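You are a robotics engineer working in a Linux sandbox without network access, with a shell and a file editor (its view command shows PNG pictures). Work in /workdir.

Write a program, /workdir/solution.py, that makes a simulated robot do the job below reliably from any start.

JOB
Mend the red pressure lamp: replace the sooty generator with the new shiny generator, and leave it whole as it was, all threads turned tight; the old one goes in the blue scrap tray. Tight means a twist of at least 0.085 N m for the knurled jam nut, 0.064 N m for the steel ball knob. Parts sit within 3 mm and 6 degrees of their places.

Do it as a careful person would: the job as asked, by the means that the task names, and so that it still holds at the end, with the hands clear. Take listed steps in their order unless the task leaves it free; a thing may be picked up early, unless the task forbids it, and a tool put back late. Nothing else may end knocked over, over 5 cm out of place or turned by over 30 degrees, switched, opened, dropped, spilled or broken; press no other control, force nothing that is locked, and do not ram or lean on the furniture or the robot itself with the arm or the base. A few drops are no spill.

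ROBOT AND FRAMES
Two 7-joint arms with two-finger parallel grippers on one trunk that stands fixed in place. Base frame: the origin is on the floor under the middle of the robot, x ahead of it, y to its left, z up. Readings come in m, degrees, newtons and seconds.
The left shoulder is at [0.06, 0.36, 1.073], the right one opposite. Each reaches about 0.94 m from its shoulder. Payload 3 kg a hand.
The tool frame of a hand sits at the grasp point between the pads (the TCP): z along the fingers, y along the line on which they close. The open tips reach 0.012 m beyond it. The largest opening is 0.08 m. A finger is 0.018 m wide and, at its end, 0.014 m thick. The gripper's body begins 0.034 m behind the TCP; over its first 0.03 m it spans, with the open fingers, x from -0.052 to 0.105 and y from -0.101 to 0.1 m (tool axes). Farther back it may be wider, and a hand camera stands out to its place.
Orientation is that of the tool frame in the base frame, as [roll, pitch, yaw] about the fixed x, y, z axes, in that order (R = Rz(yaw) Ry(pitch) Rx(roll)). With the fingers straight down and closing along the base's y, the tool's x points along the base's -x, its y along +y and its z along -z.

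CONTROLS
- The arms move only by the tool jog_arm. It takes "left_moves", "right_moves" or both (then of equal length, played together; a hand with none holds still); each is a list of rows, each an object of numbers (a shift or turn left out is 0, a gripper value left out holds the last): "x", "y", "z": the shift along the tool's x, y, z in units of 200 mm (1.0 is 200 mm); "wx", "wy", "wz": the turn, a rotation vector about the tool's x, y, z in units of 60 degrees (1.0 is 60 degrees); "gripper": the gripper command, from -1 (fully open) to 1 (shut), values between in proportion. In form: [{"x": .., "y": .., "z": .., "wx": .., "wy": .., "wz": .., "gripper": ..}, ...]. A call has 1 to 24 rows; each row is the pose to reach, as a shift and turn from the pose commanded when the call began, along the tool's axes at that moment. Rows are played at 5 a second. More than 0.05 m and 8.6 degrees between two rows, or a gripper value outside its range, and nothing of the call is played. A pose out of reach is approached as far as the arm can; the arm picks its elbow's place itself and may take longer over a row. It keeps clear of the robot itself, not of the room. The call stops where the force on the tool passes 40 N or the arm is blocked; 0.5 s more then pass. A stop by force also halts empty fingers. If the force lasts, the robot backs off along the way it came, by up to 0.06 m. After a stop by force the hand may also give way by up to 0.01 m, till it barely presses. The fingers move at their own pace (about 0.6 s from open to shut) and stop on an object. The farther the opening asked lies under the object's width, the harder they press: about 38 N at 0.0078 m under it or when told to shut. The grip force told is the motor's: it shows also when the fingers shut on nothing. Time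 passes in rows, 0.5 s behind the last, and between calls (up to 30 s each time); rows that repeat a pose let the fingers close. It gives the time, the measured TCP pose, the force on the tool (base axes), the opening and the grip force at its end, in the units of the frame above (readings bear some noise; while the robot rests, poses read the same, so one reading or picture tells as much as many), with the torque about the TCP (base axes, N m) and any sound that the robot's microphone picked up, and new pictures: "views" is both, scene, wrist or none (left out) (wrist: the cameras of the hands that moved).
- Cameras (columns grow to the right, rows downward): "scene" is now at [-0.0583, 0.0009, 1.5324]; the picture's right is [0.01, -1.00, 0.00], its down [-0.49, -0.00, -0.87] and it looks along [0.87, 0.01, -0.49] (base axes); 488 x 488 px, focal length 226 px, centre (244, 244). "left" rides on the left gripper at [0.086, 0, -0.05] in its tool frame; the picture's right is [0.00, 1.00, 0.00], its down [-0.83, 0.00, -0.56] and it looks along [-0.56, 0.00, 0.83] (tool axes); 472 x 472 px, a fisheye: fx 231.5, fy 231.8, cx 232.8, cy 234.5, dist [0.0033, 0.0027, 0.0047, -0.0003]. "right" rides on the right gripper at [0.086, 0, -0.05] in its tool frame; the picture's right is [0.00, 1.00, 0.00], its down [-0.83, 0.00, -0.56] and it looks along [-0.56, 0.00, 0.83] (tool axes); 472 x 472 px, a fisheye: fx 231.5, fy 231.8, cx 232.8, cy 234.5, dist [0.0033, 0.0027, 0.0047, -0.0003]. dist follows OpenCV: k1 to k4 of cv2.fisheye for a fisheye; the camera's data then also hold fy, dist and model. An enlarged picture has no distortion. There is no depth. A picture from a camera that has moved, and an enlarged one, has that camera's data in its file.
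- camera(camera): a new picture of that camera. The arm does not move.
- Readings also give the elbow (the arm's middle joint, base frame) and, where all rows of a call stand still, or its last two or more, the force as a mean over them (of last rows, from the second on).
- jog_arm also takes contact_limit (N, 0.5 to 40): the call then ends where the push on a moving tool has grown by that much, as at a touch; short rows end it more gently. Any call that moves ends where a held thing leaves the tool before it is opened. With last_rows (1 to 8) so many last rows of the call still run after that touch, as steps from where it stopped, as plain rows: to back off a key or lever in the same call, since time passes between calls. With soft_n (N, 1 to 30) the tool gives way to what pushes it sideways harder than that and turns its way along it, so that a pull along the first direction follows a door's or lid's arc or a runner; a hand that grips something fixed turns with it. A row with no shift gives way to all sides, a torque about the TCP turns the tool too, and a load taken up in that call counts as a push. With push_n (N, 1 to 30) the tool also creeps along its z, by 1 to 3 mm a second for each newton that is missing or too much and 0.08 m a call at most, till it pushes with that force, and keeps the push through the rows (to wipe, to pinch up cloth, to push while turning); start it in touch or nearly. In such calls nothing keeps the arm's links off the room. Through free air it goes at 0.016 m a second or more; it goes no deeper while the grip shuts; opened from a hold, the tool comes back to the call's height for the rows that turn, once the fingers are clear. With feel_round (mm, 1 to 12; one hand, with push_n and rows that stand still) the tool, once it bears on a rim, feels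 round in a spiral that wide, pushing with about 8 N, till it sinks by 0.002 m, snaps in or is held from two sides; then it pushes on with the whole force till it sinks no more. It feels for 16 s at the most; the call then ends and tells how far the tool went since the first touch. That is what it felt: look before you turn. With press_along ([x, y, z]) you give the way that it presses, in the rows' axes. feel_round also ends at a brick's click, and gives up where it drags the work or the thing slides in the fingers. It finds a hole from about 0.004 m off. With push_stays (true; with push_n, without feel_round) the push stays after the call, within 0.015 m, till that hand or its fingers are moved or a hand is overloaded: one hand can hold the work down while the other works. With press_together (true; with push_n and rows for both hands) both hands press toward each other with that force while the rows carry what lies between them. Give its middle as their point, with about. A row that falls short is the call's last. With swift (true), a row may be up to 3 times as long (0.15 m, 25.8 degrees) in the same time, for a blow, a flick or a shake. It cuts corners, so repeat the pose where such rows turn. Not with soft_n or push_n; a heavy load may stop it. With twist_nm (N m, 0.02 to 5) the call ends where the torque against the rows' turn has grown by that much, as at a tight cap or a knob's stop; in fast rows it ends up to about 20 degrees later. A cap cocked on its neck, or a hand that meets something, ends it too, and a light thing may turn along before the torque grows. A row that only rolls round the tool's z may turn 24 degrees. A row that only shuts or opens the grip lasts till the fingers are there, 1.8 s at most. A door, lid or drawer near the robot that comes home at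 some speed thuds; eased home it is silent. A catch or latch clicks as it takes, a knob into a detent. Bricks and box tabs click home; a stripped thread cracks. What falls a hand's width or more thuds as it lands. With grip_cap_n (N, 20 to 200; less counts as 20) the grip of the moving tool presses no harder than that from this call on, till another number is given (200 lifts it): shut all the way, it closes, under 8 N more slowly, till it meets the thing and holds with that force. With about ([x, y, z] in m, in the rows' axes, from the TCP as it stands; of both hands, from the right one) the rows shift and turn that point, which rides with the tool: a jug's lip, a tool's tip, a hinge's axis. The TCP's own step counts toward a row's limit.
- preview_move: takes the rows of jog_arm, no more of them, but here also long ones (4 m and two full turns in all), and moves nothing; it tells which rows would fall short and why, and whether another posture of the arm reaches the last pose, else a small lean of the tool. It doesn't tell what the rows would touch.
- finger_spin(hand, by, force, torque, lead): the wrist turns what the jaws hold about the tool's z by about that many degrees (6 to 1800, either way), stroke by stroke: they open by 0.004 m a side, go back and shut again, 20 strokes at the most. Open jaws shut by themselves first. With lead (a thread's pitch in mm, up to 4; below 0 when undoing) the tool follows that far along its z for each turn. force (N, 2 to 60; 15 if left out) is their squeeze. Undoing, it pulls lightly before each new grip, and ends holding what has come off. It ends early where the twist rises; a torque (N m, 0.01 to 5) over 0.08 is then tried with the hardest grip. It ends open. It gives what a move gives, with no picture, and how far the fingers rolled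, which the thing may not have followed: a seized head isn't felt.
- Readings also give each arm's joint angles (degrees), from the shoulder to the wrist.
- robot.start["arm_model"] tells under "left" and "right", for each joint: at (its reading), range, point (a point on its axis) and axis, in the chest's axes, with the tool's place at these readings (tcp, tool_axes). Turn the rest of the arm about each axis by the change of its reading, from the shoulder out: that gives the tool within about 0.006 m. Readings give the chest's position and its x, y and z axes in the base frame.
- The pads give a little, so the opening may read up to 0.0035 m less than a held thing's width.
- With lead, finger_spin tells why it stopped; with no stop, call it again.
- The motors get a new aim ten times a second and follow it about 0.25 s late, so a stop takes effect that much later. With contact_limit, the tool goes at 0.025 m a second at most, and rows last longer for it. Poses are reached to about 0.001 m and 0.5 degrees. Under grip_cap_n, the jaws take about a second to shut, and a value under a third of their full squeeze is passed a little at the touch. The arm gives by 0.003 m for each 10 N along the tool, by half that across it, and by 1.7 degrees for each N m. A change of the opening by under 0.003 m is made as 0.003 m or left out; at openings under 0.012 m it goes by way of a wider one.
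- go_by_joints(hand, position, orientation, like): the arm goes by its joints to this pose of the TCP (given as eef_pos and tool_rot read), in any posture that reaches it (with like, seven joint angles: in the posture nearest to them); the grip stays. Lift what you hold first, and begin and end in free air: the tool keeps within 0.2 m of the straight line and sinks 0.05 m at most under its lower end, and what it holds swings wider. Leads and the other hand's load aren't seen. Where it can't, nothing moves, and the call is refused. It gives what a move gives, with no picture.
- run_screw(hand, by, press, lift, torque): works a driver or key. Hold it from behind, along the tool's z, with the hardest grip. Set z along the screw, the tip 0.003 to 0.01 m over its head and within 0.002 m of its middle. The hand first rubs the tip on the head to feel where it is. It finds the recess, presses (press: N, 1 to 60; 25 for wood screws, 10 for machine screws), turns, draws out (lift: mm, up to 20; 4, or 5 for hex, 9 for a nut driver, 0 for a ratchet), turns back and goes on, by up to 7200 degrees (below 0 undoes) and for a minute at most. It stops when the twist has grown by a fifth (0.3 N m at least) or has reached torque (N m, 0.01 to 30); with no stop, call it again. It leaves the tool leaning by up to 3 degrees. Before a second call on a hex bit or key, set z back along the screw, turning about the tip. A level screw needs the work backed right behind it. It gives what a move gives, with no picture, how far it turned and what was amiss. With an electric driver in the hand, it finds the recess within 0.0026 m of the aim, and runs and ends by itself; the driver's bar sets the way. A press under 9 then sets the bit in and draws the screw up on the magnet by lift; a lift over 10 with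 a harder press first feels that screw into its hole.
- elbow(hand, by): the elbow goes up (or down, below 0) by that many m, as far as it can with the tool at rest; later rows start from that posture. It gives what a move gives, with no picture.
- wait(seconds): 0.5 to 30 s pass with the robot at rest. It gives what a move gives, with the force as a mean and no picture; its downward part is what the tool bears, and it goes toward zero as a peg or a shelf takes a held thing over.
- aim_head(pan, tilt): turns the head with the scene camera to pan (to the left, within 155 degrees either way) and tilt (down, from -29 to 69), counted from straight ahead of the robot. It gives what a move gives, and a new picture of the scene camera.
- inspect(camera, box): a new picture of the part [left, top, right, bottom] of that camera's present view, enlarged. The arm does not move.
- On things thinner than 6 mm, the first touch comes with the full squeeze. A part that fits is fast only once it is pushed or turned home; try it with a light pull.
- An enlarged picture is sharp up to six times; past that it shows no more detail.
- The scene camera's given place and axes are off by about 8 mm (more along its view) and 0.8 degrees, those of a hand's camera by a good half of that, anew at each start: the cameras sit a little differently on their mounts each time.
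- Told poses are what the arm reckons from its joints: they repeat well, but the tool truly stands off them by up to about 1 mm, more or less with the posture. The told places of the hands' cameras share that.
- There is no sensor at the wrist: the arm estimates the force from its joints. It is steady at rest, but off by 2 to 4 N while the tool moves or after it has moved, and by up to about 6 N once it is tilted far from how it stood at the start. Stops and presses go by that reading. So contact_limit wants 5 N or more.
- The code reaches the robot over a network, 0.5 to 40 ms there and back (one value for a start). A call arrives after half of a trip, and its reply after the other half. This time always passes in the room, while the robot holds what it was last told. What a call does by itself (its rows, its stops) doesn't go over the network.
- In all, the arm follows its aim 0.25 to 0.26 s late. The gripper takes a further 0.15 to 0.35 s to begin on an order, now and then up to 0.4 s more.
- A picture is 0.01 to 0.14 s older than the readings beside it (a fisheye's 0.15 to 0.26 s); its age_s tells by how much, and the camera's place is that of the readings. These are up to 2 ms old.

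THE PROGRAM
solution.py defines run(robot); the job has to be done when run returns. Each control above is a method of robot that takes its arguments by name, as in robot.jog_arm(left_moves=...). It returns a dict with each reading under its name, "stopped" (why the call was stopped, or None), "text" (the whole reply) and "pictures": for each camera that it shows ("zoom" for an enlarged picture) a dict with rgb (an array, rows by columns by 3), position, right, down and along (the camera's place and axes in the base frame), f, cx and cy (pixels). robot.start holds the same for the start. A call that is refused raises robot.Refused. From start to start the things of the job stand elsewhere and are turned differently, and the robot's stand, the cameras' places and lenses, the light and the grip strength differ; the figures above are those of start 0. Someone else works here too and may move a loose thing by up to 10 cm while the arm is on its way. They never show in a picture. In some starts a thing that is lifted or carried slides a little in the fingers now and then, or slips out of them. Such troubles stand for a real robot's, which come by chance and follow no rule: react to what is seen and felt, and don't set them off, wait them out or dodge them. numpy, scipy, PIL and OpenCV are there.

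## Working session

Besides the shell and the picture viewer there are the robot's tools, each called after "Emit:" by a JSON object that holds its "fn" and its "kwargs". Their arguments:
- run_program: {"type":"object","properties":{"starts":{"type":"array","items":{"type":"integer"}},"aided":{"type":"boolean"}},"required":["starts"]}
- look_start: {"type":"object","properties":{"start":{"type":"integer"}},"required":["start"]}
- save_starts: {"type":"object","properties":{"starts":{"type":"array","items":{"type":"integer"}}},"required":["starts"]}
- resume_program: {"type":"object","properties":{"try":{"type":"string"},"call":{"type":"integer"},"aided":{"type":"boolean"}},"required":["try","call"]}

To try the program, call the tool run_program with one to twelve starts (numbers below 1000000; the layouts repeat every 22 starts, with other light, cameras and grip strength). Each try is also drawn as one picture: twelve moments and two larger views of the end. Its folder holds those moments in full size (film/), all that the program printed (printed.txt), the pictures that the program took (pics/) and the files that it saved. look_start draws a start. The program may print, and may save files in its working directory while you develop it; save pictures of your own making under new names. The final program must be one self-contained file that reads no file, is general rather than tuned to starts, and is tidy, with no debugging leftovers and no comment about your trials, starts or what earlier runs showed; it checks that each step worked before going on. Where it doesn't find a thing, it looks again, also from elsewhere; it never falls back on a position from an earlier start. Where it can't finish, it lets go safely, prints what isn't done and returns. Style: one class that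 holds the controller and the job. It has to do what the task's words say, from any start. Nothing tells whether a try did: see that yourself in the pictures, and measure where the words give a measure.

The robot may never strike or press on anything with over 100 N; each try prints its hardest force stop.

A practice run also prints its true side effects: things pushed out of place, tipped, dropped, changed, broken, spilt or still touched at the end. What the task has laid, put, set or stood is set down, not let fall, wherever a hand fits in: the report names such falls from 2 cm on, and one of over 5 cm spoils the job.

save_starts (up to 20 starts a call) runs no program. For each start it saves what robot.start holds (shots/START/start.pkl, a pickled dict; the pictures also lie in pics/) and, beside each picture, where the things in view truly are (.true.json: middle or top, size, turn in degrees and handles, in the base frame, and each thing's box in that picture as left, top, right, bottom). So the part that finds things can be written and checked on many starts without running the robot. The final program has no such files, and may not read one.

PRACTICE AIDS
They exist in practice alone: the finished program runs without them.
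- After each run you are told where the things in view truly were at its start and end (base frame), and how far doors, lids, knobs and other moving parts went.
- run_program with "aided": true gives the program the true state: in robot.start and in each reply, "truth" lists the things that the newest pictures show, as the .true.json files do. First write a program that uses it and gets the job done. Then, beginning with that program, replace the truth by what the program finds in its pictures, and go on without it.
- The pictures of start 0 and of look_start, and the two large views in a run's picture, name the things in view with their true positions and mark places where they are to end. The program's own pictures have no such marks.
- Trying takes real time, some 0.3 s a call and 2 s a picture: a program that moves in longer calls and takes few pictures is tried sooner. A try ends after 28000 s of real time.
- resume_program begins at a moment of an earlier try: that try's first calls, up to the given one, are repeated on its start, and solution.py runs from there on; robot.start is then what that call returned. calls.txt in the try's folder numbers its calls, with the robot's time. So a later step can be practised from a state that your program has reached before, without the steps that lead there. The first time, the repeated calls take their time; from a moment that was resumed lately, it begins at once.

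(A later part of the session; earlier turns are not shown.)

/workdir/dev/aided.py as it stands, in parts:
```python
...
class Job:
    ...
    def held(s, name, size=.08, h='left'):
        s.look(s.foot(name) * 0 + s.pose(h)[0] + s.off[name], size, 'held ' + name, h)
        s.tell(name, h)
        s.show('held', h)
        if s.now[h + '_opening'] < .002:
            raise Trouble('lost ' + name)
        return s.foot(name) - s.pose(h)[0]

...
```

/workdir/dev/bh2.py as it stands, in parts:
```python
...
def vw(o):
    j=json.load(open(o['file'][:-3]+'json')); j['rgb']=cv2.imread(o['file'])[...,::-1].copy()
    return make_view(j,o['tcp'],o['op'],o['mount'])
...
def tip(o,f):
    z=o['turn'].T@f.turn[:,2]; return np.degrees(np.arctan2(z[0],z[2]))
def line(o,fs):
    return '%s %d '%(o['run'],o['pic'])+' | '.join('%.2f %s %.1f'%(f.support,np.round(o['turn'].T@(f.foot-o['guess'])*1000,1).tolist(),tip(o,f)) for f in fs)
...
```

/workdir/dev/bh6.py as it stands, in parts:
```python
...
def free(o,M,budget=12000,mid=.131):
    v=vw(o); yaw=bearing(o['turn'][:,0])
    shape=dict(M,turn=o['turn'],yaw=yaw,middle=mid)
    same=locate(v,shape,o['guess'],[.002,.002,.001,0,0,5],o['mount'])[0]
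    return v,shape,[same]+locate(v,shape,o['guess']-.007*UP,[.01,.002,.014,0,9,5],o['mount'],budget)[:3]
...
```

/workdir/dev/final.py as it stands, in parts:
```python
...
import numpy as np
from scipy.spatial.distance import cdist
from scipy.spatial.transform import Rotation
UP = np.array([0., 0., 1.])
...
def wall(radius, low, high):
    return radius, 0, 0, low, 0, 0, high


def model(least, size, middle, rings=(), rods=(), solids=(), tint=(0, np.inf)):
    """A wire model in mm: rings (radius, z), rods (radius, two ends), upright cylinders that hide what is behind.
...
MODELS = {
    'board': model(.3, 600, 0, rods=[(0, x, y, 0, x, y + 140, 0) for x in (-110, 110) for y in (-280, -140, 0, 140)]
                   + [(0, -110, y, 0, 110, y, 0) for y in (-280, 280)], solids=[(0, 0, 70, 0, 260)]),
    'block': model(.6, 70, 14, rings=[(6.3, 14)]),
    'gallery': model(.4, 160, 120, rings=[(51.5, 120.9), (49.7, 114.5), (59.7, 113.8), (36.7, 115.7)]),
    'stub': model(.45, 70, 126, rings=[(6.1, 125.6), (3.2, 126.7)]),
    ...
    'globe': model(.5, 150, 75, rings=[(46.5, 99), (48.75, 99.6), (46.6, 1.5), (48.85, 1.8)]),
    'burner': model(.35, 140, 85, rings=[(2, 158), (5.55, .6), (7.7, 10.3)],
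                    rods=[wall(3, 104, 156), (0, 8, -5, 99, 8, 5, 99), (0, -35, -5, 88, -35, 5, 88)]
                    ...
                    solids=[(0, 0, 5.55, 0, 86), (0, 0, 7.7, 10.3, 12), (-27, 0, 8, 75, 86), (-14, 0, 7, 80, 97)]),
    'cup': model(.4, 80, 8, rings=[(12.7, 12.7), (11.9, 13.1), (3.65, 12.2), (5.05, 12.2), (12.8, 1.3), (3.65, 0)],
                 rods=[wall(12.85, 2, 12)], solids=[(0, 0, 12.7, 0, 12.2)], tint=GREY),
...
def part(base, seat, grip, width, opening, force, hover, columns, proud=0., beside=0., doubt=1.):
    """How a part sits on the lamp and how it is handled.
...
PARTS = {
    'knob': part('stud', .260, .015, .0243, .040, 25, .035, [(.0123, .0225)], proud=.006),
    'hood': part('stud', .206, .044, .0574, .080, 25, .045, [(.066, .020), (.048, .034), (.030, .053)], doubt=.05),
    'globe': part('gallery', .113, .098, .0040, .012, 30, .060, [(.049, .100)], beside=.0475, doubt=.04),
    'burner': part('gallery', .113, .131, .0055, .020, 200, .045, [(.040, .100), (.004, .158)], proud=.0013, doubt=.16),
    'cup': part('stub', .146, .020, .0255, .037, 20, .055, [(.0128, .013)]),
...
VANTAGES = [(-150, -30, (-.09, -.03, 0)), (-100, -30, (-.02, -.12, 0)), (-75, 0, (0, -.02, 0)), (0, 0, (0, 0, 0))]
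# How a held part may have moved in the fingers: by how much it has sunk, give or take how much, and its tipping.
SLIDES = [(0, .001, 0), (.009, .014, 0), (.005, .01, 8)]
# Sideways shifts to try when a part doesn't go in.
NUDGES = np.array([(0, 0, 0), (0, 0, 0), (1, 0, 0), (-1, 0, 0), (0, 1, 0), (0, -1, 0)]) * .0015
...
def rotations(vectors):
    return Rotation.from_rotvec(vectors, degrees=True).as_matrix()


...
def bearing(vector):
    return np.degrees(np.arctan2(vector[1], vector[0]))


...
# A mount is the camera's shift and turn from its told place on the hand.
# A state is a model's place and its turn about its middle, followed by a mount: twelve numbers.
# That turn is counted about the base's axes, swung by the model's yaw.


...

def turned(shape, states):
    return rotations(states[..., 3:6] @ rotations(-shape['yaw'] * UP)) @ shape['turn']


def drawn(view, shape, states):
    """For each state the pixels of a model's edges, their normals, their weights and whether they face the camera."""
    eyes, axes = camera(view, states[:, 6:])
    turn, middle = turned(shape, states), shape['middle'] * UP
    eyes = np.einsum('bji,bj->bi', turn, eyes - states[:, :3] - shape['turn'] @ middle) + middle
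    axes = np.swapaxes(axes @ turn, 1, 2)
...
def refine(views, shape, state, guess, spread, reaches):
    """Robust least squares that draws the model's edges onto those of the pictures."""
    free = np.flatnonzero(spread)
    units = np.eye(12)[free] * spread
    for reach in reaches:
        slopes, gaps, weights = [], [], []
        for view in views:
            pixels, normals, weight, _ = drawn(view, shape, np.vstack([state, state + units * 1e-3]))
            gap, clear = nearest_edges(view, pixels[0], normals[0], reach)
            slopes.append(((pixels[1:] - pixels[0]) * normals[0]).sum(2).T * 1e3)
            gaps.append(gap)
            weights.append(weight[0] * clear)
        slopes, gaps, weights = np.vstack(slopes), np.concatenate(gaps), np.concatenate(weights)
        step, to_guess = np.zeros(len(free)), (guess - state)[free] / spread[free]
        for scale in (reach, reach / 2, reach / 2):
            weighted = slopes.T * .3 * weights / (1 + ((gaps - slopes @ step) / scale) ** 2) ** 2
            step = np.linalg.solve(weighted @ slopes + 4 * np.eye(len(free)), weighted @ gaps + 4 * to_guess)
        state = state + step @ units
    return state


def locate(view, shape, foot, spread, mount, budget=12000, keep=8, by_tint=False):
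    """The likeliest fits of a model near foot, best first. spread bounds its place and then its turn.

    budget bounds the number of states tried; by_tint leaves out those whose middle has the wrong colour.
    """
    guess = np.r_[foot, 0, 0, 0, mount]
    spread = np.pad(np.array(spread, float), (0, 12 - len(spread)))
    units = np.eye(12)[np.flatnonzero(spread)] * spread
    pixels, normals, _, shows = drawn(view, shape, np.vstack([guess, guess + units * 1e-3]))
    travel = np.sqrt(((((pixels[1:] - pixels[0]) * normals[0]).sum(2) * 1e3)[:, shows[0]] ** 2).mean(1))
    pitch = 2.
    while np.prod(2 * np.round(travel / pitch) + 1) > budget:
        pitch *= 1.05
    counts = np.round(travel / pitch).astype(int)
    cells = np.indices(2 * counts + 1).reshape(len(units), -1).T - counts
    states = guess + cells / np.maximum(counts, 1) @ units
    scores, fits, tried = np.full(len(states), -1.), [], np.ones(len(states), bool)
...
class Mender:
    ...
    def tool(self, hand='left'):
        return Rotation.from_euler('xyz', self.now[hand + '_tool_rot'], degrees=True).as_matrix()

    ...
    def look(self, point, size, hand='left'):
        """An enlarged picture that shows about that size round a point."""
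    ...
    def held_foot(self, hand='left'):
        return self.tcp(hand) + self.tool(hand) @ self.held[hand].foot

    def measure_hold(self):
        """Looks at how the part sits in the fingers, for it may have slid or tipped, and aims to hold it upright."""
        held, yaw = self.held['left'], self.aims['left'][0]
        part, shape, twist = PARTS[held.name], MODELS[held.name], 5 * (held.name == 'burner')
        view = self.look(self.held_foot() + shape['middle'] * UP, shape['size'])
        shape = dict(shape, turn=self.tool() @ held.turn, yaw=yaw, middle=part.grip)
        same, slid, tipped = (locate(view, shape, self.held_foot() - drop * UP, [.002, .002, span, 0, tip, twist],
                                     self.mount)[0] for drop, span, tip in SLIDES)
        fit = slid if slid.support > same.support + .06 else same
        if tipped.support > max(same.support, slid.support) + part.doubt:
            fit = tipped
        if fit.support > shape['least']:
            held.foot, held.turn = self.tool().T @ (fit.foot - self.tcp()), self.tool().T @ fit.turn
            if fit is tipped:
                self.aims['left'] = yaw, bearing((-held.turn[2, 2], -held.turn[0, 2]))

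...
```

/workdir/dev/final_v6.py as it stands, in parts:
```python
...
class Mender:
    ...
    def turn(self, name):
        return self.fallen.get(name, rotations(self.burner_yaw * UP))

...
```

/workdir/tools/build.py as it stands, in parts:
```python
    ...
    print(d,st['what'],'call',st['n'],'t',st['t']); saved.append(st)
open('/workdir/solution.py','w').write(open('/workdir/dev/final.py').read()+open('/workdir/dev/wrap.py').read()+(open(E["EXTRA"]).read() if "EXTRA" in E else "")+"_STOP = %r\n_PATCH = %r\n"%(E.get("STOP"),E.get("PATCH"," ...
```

```bash
cd /workdir; python3 - <<'E'
s=open('dev/final.py').read()
def rep(a,b):
    global s
    assert s.count(a)==1,(s.count(a),a)
    s=s.replace(a,b)
a=s.index("    'burner': model("); b=s.index("    'cup': model(")
s=s[:a]+"""    'burner': model(.35, 140, 100, rings=[(2, 158), (3, 144.4), (3, 99.3)],
                    rods=[wall(3, 104, 156), (0, -32, -7.8, 97, -6, -7.8, 97), (0, -32, 7.8, 97, -6, 7.8, 97)]
                    + [(0, x, -y, z, x, y, z) for x, y, z in ((8, 5.5, 98), (-35, 2, 89.5), (-3, 1, 144.4))]
                    + [(3.8, 0, 9 * side, 94.2, 0, 20 * side, 94.2) for side in (-1, 1)]
                    + [(12.1, 0, y, 56, 0, y, 68) for y in (-25.4, 24.7)], solids=[(0, 0, 3, 99, 157)]),
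"""+s[b:]
rep('''# A state is a model's place and its turn about its middle, followed by a mount: twelve numbers.
# That turn is counted about the base's axes, swung by the model's yaw.
''','''# A state is a model's place and its turn about its middle, followed by a mount: twelve numbers.
# A spread tells how far each of these is free, with place and turn along axes that are swung by the model's yaw.
''')
rep('''def turned(shape, states):
    return rotations(states[..., 3:6] @ rotations(-shape['yaw'] * UP)) @ shape['turn']
''','''def turned(shape, states):
    return rotations(states[..., 3:6]) @ shape['turn']


def freedoms(shape, spread):
    """The changes of state that a spread allows, one for each number that it leaves free."""
    swing = rotations(-shape['yaw'] * UP)
    return (spread[:, None] * block_diag(swing, swing, np.eye(6)))[spread > 0]
''')
rep('''    free = np.flatnonzero(spread)
    units = np.eye(12)[free] * spread
''','''    units = freedoms(shape, spread)
''')
rep("step, to_guess = np.zeros(len(free)), (guess - state)[free] / spread[free]","step, to_guess = np.zeros(len(units)), units @ (guess - state) / (units ** 2).sum(1)")
rep("4 * np.eye(len(free))","4 * np.eye(len(units))")
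rep("    units = np.eye(12)[np.flatnonzero(spread)] * spread\n","    units = freedoms(shape, spread)\n")
rep("from scipy.spatial.distance","from scipy.linalg import block_diag\nfrom scipy.spatial.distance")
rep('''# How a held part may have moved in the fingers: by how much it has sunk, give or take how much, and its tipping.
SLIDES = [(0, .001, 0), (.009, .014, 0), (.005, .01, 8)]
''','''# A held part may be as it was, have slid or have tipped: by how much it has then sunk, and the spread round that.
SLIDES = [(0, [.002, .002, .001]), (.009, [.002, .002, .014]), (.005, [.002, .002, .01, 0, 8])]
# The burner hangs by a thin stud, so it can also twist and lean across the pads.
BURNER_SLIDES = [(0, [.002, .002, .001, 0, 0, 5]), (.009, [.002, .002, .014, 0, 0, 5]),
                 (.006, [.014, .002, .014, 0, 14, 20])]
''')
rep('''        part, shape, twist = PARTS[held.name], MODELS[held.name], 5 * (held.name == 'burner')
        view = self.look(self.held_foot() + shape['middle'] * UP, shape['size'])
        shape = dict(shape, turn=self.tool() @ held.turn, yaw=yaw, middle=part.grip)
        same, slid, tipped = (locate(view, shape, self.held_foot() - drop * UP, [.002, .002, span, 0, tip, twist],
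                                     self.mount)[0] for drop, span, tip in SLIDES)
''','''        part, shape, turn = PARTS[held.name], MODELS[held.name], self.tool() @ held.turn
        view = self.look(self.held_foot() + shape['middle'] * turn[:, 2], shape['size'])
        slides, pivot = (BURNER_SLIDES, shape['middle']) if held.name == 'burner' else (SLIDES, part.grip)
        shape = dict(shape, turn=turn, yaw=yaw, middle=pivot)
        same, slid, tipped = (locate(view, shape, self.held_foot() - drop * UP, spread, self.mount, 40000)[0]
                              for drop, spread in slides)
''')
rep("proud=.0013, doubt=.16)","proud=.0013, doubt=.11)")
open('dev/final.py','w').write(s)
E
cat > dev/bh11.py <<'E'
from bh2 import *
import time
M=MODELS['burner']
def go(o):
    v=vw(o); shape=dict(M,turn=o['turn'],yaw=bearing(o['turn'][:,0]))
    return [locate(v,shape,o['guess']-d*UP,sp,o['mount'],40000)[0] for d,sp in BURNER_SLIDES]
k=int(sys.argv[1]); R=[]
for o in (X+[o for o in D if o['run']=='049_start41' and 40<o['pic']<55])[k::2]:
    t=time.process_time(); fs=go(o); print(line(o,fs)[4:],'yaw %.0f'%bearing((o['turn'].T@fs[2].turn)[:,0]),'%.1fs'%(time.process_time()-t))
for o in [o for o in D if o['run']!='049_start41'][k::2]:
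    s,d,f=go(o); R.append([s.support,d.support-s.support,f.support-max(s.support,d.support)]+[x for q in (s,d,f) for x in (o['turn'].T@(q.foot-o['guess'])*1000)[[0,2]]]+[tip(o,f)])
np.set_printoptions(precision=2,suppress=True,linewidth=150); print(np.percentile(R,[0,10,50,90,100],axis=0))
E
cd dev; (OMP_NUM_THREADS=1 python3 bh11.py 0 > /tmp/o0 &  OMP_NUM_THREADS=1 python3 bh11.py 1 >/tmp/o1; wait); cat /tmp/o0; echo; cat /tmp/o1
```

```text
start46 560 0.18 [-0.9, 0.2, -0.3] -0.0 | 0.69 [-1.0, 0.0, -17.3] 0.0 | 0.87 [1.6, -0.0, -12.2] -3.7 yaw 1 1.1s
start46 572 0.21 [-1.2, 0.2, -0.2] -0.0 | 0.66 [-1.2, -0.0, -17.2] 0.0 | 0.79 [2.3, 0.0, -11.6] -4.3 yaw 1 1.2s
start46 582 0.20 [-1.2, 0.2, -0.2] -0.0 | 0.63 [-1.1, -0.0, -17.3] 0.0 | 0.77 [2.6, 0.0, -11.5] -4.4 yaw 1 1.1s
start46 762 0.25 [-1.4, 0.4, -0.5] 0.0 | 0.58 [0.1, 0.0, -11.7] 0.0 | 0.82 [6.3, -0.1, -11.6] -5.9 yaw -1 1.2s
start48 601 0.39 [1.3, 0.0, 0.3] -0.0 | 0.44 [-0.7, 0.1, 3.4] 0.0 | 0.78 [22.1, -0.1, 9.6] -15.8 yaw -0 1.0s
start48 640 0.30 [0.5, 0.8, 0.2] -0.0 | 0.35 [0.3, 0.2, -0.3] -0.0 | 0.79 [19.8, 0.1, 1.7] -11.9 yaw -0 1.0s
start48 655 0.37 [-0.0, -0.0, 0.1] 0.0 | 0.39 [1.1, 0.2, -1.5] 0.0 | 0.77 [20.2, 0.1, 2.3] -12.4 yaw -0 1.3s
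start41 44 0.21 [1.1, 0.2, 0.2] -0.0 | 0.26 [0.4, 0.6, 2.6] -0.0 | 0.76 [14.4, -2.4, 2.4] -5.1 yaw -11 1.1s
start41 47 0.45 [1.3, -1.2, 0.4] -0.0 | 0.45 [0.7, -1.2, 1.2] -0.0 | 0.76 [12.5, -1.8, -2.4] -4.0 yaw -7 1.2s
start41 50 0.52 [0.8, -0.5, 0.2] -0.0 | 0.50 [1.0, 0.0, -0.8] -0.0 | 0.74 [10.4, 0.4, -4.9] -2.7 yaw -3 1.3s
[[ 0.73 -0.02 -0.06 -0.68 -0.51 -0.74 -1.45 -2.35 -2.61 -1.41]
 [ 0.76 -0.   -0.01 -0.42 -0.27 -0.1  -0.7  -1.01 -1.35 -0.97]
 [ 0.8   0.01  0.01 -0.15  0.09  0.36 -0.38  0.87  0.17 -0.76]
 [ 0.83  0.04  0.02  0.38  0.28  0.62  0.03  1.5   0.45  1.3 ]
 [ 0.85  0.07  0.04  0.76  0.34  0.82  0.65  2.25  0.97  2.95]]

start46 566 0.19 [-0.8, -0.4, -0.3] 0.0 | 0.62 [-0.4, 0.2, -18.6] 0.0 | 0.78 [2.2, 0.0, -11.6] -4.2 yaw 1 1.2s
start46 576 0.21 [0.0, -1.4, -0.1] -0.0 | 0.64 [-1.0, 0.1, -17.4] 0.0 | 0.82 [2.1, 0.0, -11.7] -4.1 yaw 1 1.2s
start46 695 0.27 [-1.4, -0.4, -0.4] 0.0 | 0.58 [-1.0, -0.1, -11.6] -0.0 | 0.84 [4.7, -0.1, -11.7] -5.2 yaw -1 1.3s
start46 767 0.35 [-1.6, 0.5, -0.6] -0.0 | 0.55 [0.8, -0.0, -19.2] 0.0 | 0.81 [6.6, -0.1, -11.3] -6.1 yaw -1 1.3s
start48 606 0.38 [1.4, 0.2, 0.2] -0.0 | 0.42 [0.3, 0.2, 2.5] 0.0 | 0.64 [21.3, 0.1, -0.8] -10.6 yaw -1 1.1s
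start48 646 0.41 [0.2, -0.1, 0.0] -0.0 | 0.41 [0.2, -0.1, -0.0] -0.0 | 0.77 [20.1, 0.1, 2.0] -12.2 yaw -0 1.2s
start48 663 0.37 [0.1, 0.0, 0.1] -0.0 | 0.39 [1.1, 0.1, -1.5] 0.0 | 0.77 [20.2, 0.1, 2.4] -12.4 yaw -0 1.2s
start41 45 0.26 [1.5, 0.2, 0.3] -0.0 | 0.32 [0.6, 0.3, 2.3] -0.0 | 0.74 [13.4, -2.3, 0.8] -3.5 yaw -12 1.1s
start41 48 0.50 [0.8, -0.6, 0.3] -0.0 | 0.49 [0.6, -0.6, 0.4] -0.0 | 0.71 [10.3, -0.1, -4.2] -2.7 yaw -4 1.2s
start41 51 0.74 [0.3, -0.2, 0.3] -0.0 | 0.73 [0.1, -0.2, 0.5] -0.0 | 0.73 [-0.2, -0.2, 0.3] 0.3 yaw -1 1.1s
[[ 0.68 -0.01 -0.04 -1.55 -0.81 -0.87 -1.76 -2.85 -1.66 -1.35]
 [ 0.78 -0.   -0.01 -0.13 -0.18 -0.3  -0.51 -0.75 -0.97 -1.06]
 [ 0.82  0.01  0.    0.17 -0.02  0.39 -0.22  1.16  0.27 -0.76]
 [ 0.86  0.02  0.02  0.42  0.3   0.64  0.6   1.73  0.69  1.44]
 [ 0.88  0.12  0.03  0.51  0.37  1.01  1.26  2.19  1.25  1.95]]
```

```bash
cd /workdir; ls; ls dev tools; cmp solution.py dev/final_v7.py && echo same; diff dev/final_v7.py dev/final.py; wc dev/final.py
```

```text
__pycache__
dev
lib.py
pics
runs
shots
solution.py
start0
tools
dev:
__pycache__
aided.py
ba1.pkl
ba1.py
bh.pkl
bh.py
bh10.py
bh11.py
bh2.py
bh3.py
bh4.py
bh5.py
bh6.py
bh7.py
bh8.py
bh9.py
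bv.py
chk1.py
chk2.py
data.py
dims.py
drops.py
ev.py
ev2.py
faults.py
final.py
final_v1.py
final_v2.py
final_v3.py
final_v4.py
final_v5.py
final_v6.py
final_v7.py
knob.py
lost.py
mock.py
ov.py
plane.py
rooms.py
rs.py
rz.py
shapes.py
t1.py
t2.py
t3.py
t4.py
t5.py
tints.py
vis.py
wrap.py

tools:
build.py
lg.sh
mont.py
nutlog.py
ortho.py
pics.py
sel.py
slides.py
same
12a13
> from scipy.linalg import block_diag
62,66c63,67
<     'burner': model(.35, 140, 85, rings=[(2, 158), (5.55, .6), (7.7, 10.3)],
<                     rods=[wall(3, 104, 156), (0, 8, -5, 99, 8, 5, 99), (0, -35, -5, 88, -35, 5, 88)]
<                     + [(0, -32, y, 97, -6, y, 97) for y in (-7.8, 7.8)]
<                     + [(3.9, 0, 9 * side, 94.5, 0, 20 * side, 94.5) for side in (-1, 1)],
<                     solids=[(0, 0, 5.55, 0, 86), (0, 0, 7.7, 10.3, 12), (-27, 0, 8, 75, 86), (-14, 0, 7, 80, 97)]),
---
>     'burner': model(.35, 140, 100, rings=[(2, 158), (3, 144.4), (3, 99.3)],
>                     rods=[wall(3, 104, 156), (0, -32, -7.8, 97, -6, -7.8, 97), (0, -32, 7.8, 97, -6, 7.8, 97)]
>                     + [(0, x, -y, z, x, y, z) for x, y, z in ((8, 5.5, 98), (-35, 2, 89.5), (-3, 1, 144.4))]
>                     + [(3.8, 0, 9 * side, 94.2, 0, 20 * side, 94.2) for side in (-1, 1)]
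>                     + [(12.1, 0, y, 56, 0, y, 68) for y in (-25.4, 24.7)], solids=[(0, 0, 3, 99, 157)]),
94c95
<     'burner': part('gallery', .113, .131, .0055, .020, 200, .045, [(.040, .100), (.004, .158)], proud=.0013, doubt=.16),
---
>     'burner': part('gallery', .113, .131, .0055, .020, 200, .045, [(.040, .100), (.004, .158)], proud=.0013, doubt=.11),
121,122c122,126
< # How a held part may have moved in the fingers: by how much it has sunk, give or take how much, and its tipping.
< SLIDES = [(0, .001, 0), (.009, .014, 0), (.005, .01, 8)]
---
> # A held part may be as it was, have slid or have tipped: by how much it has then sunk, and the spread round that.
> SLIDES = [(0, [.002, .002, .001]), (.009, [.002, .002, .014]), (.005, [.002, .002, .01, 0, 8])]
> # The burner hangs by a thin stud, so it can also twist and lean across the pads.
> BURNER_SLIDES = [(0, [.002, .002, .001, 0, 0, 5]), (.009, [.002, .002, .014, 0, 0, 5]),
>                  (.006, [.014, .002, .014, 0, 14, 20])]
213c217
< # That turn is counted about the base's axes, swung by the model's yaw.
---
> # A spread tells how far each of these is free, with place and turn along axes that are swung by the model's yaw.
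296c300,306
<     return rotations(states[..., 3:6] @ rotations(-shape['yaw'] * UP)) @ shape['turn']
---
>     return rotations(states[..., 3:6]) @ shape['turn']
> 
> 
> def freedoms(shape, spread):
>     """The changes of state that a spread allows, one for each number that it leaves free."""
>     swing = rotations(-shape['yaw'] * UP)
>     return (spread[:, None] * block_diag(swing, swing, np.eye(6)))[spread > 0]
340,341c350
<     free = np.flatnonzero(spread)
<     units = np.eye(12)[free] * spread
---
>     units = freedoms(shape, spread)
351c360
<         step, to_guess = np.zeros(len(free)), (guess - state)[free] / spread[free]
---
>         step, to_guess = np.zeros(len(units)), units @ (guess - state) / (units ** 2).sum(1)
354c363
<             step = np.linalg.solve(weighted @ slopes + 4 * np.eye(len(free)), weighted @ gaps + 4 * to_guess)
---
>             step = np.linalg.solve(weighted @ slopes + 4 * np.eye(len(units)), weighted @ gaps + 4 * to_guess)
366c375
<     units = np.eye(12)[np.flatnonzero(spread)] * spread
---
>     units = freedoms(shape, spread)
776,780c785,790
<         part, shape, twist = PARTS[held.name], MODELS[held.name], 5 * (held.name == 'burner')
<         view = self.look(self.held_foot() + shape['middle'] * UP, shape['size'])
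<         shape = dict(shape, turn=self.tool() @ held.turn, yaw=yaw, middle=part.grip)
<         same, slid, tipped = (locate(view, shape, self.held_foot() - drop * UP, [.002, .002, span, 0, tip, twist],
<                                      self.mount)[0] for drop, span, tip in SLIDES)
---
>         part, shape, turn = PARTS[held.name], MODELS[held.name], self.tool() @ held.turn
>         view = self.look(self.held_foot() + shape['middle'] * turn[:, 2], shape['size'])
>         slides, pivot = (BURNER_SLIDES, shape['middle']) if held.name == 'burner' else (SLIDES, part.grip)
>         shape = dict(shape, turn=turn, yaw=yaw, middle=pivot)
>         same, slid, tipped = (locate(view, shape, self.held_foot() - drop * UP, spread, self.mount, 40000)[0]
>                               for drop, spread in slides)
 1265  7707 65454 dev/final.py
```

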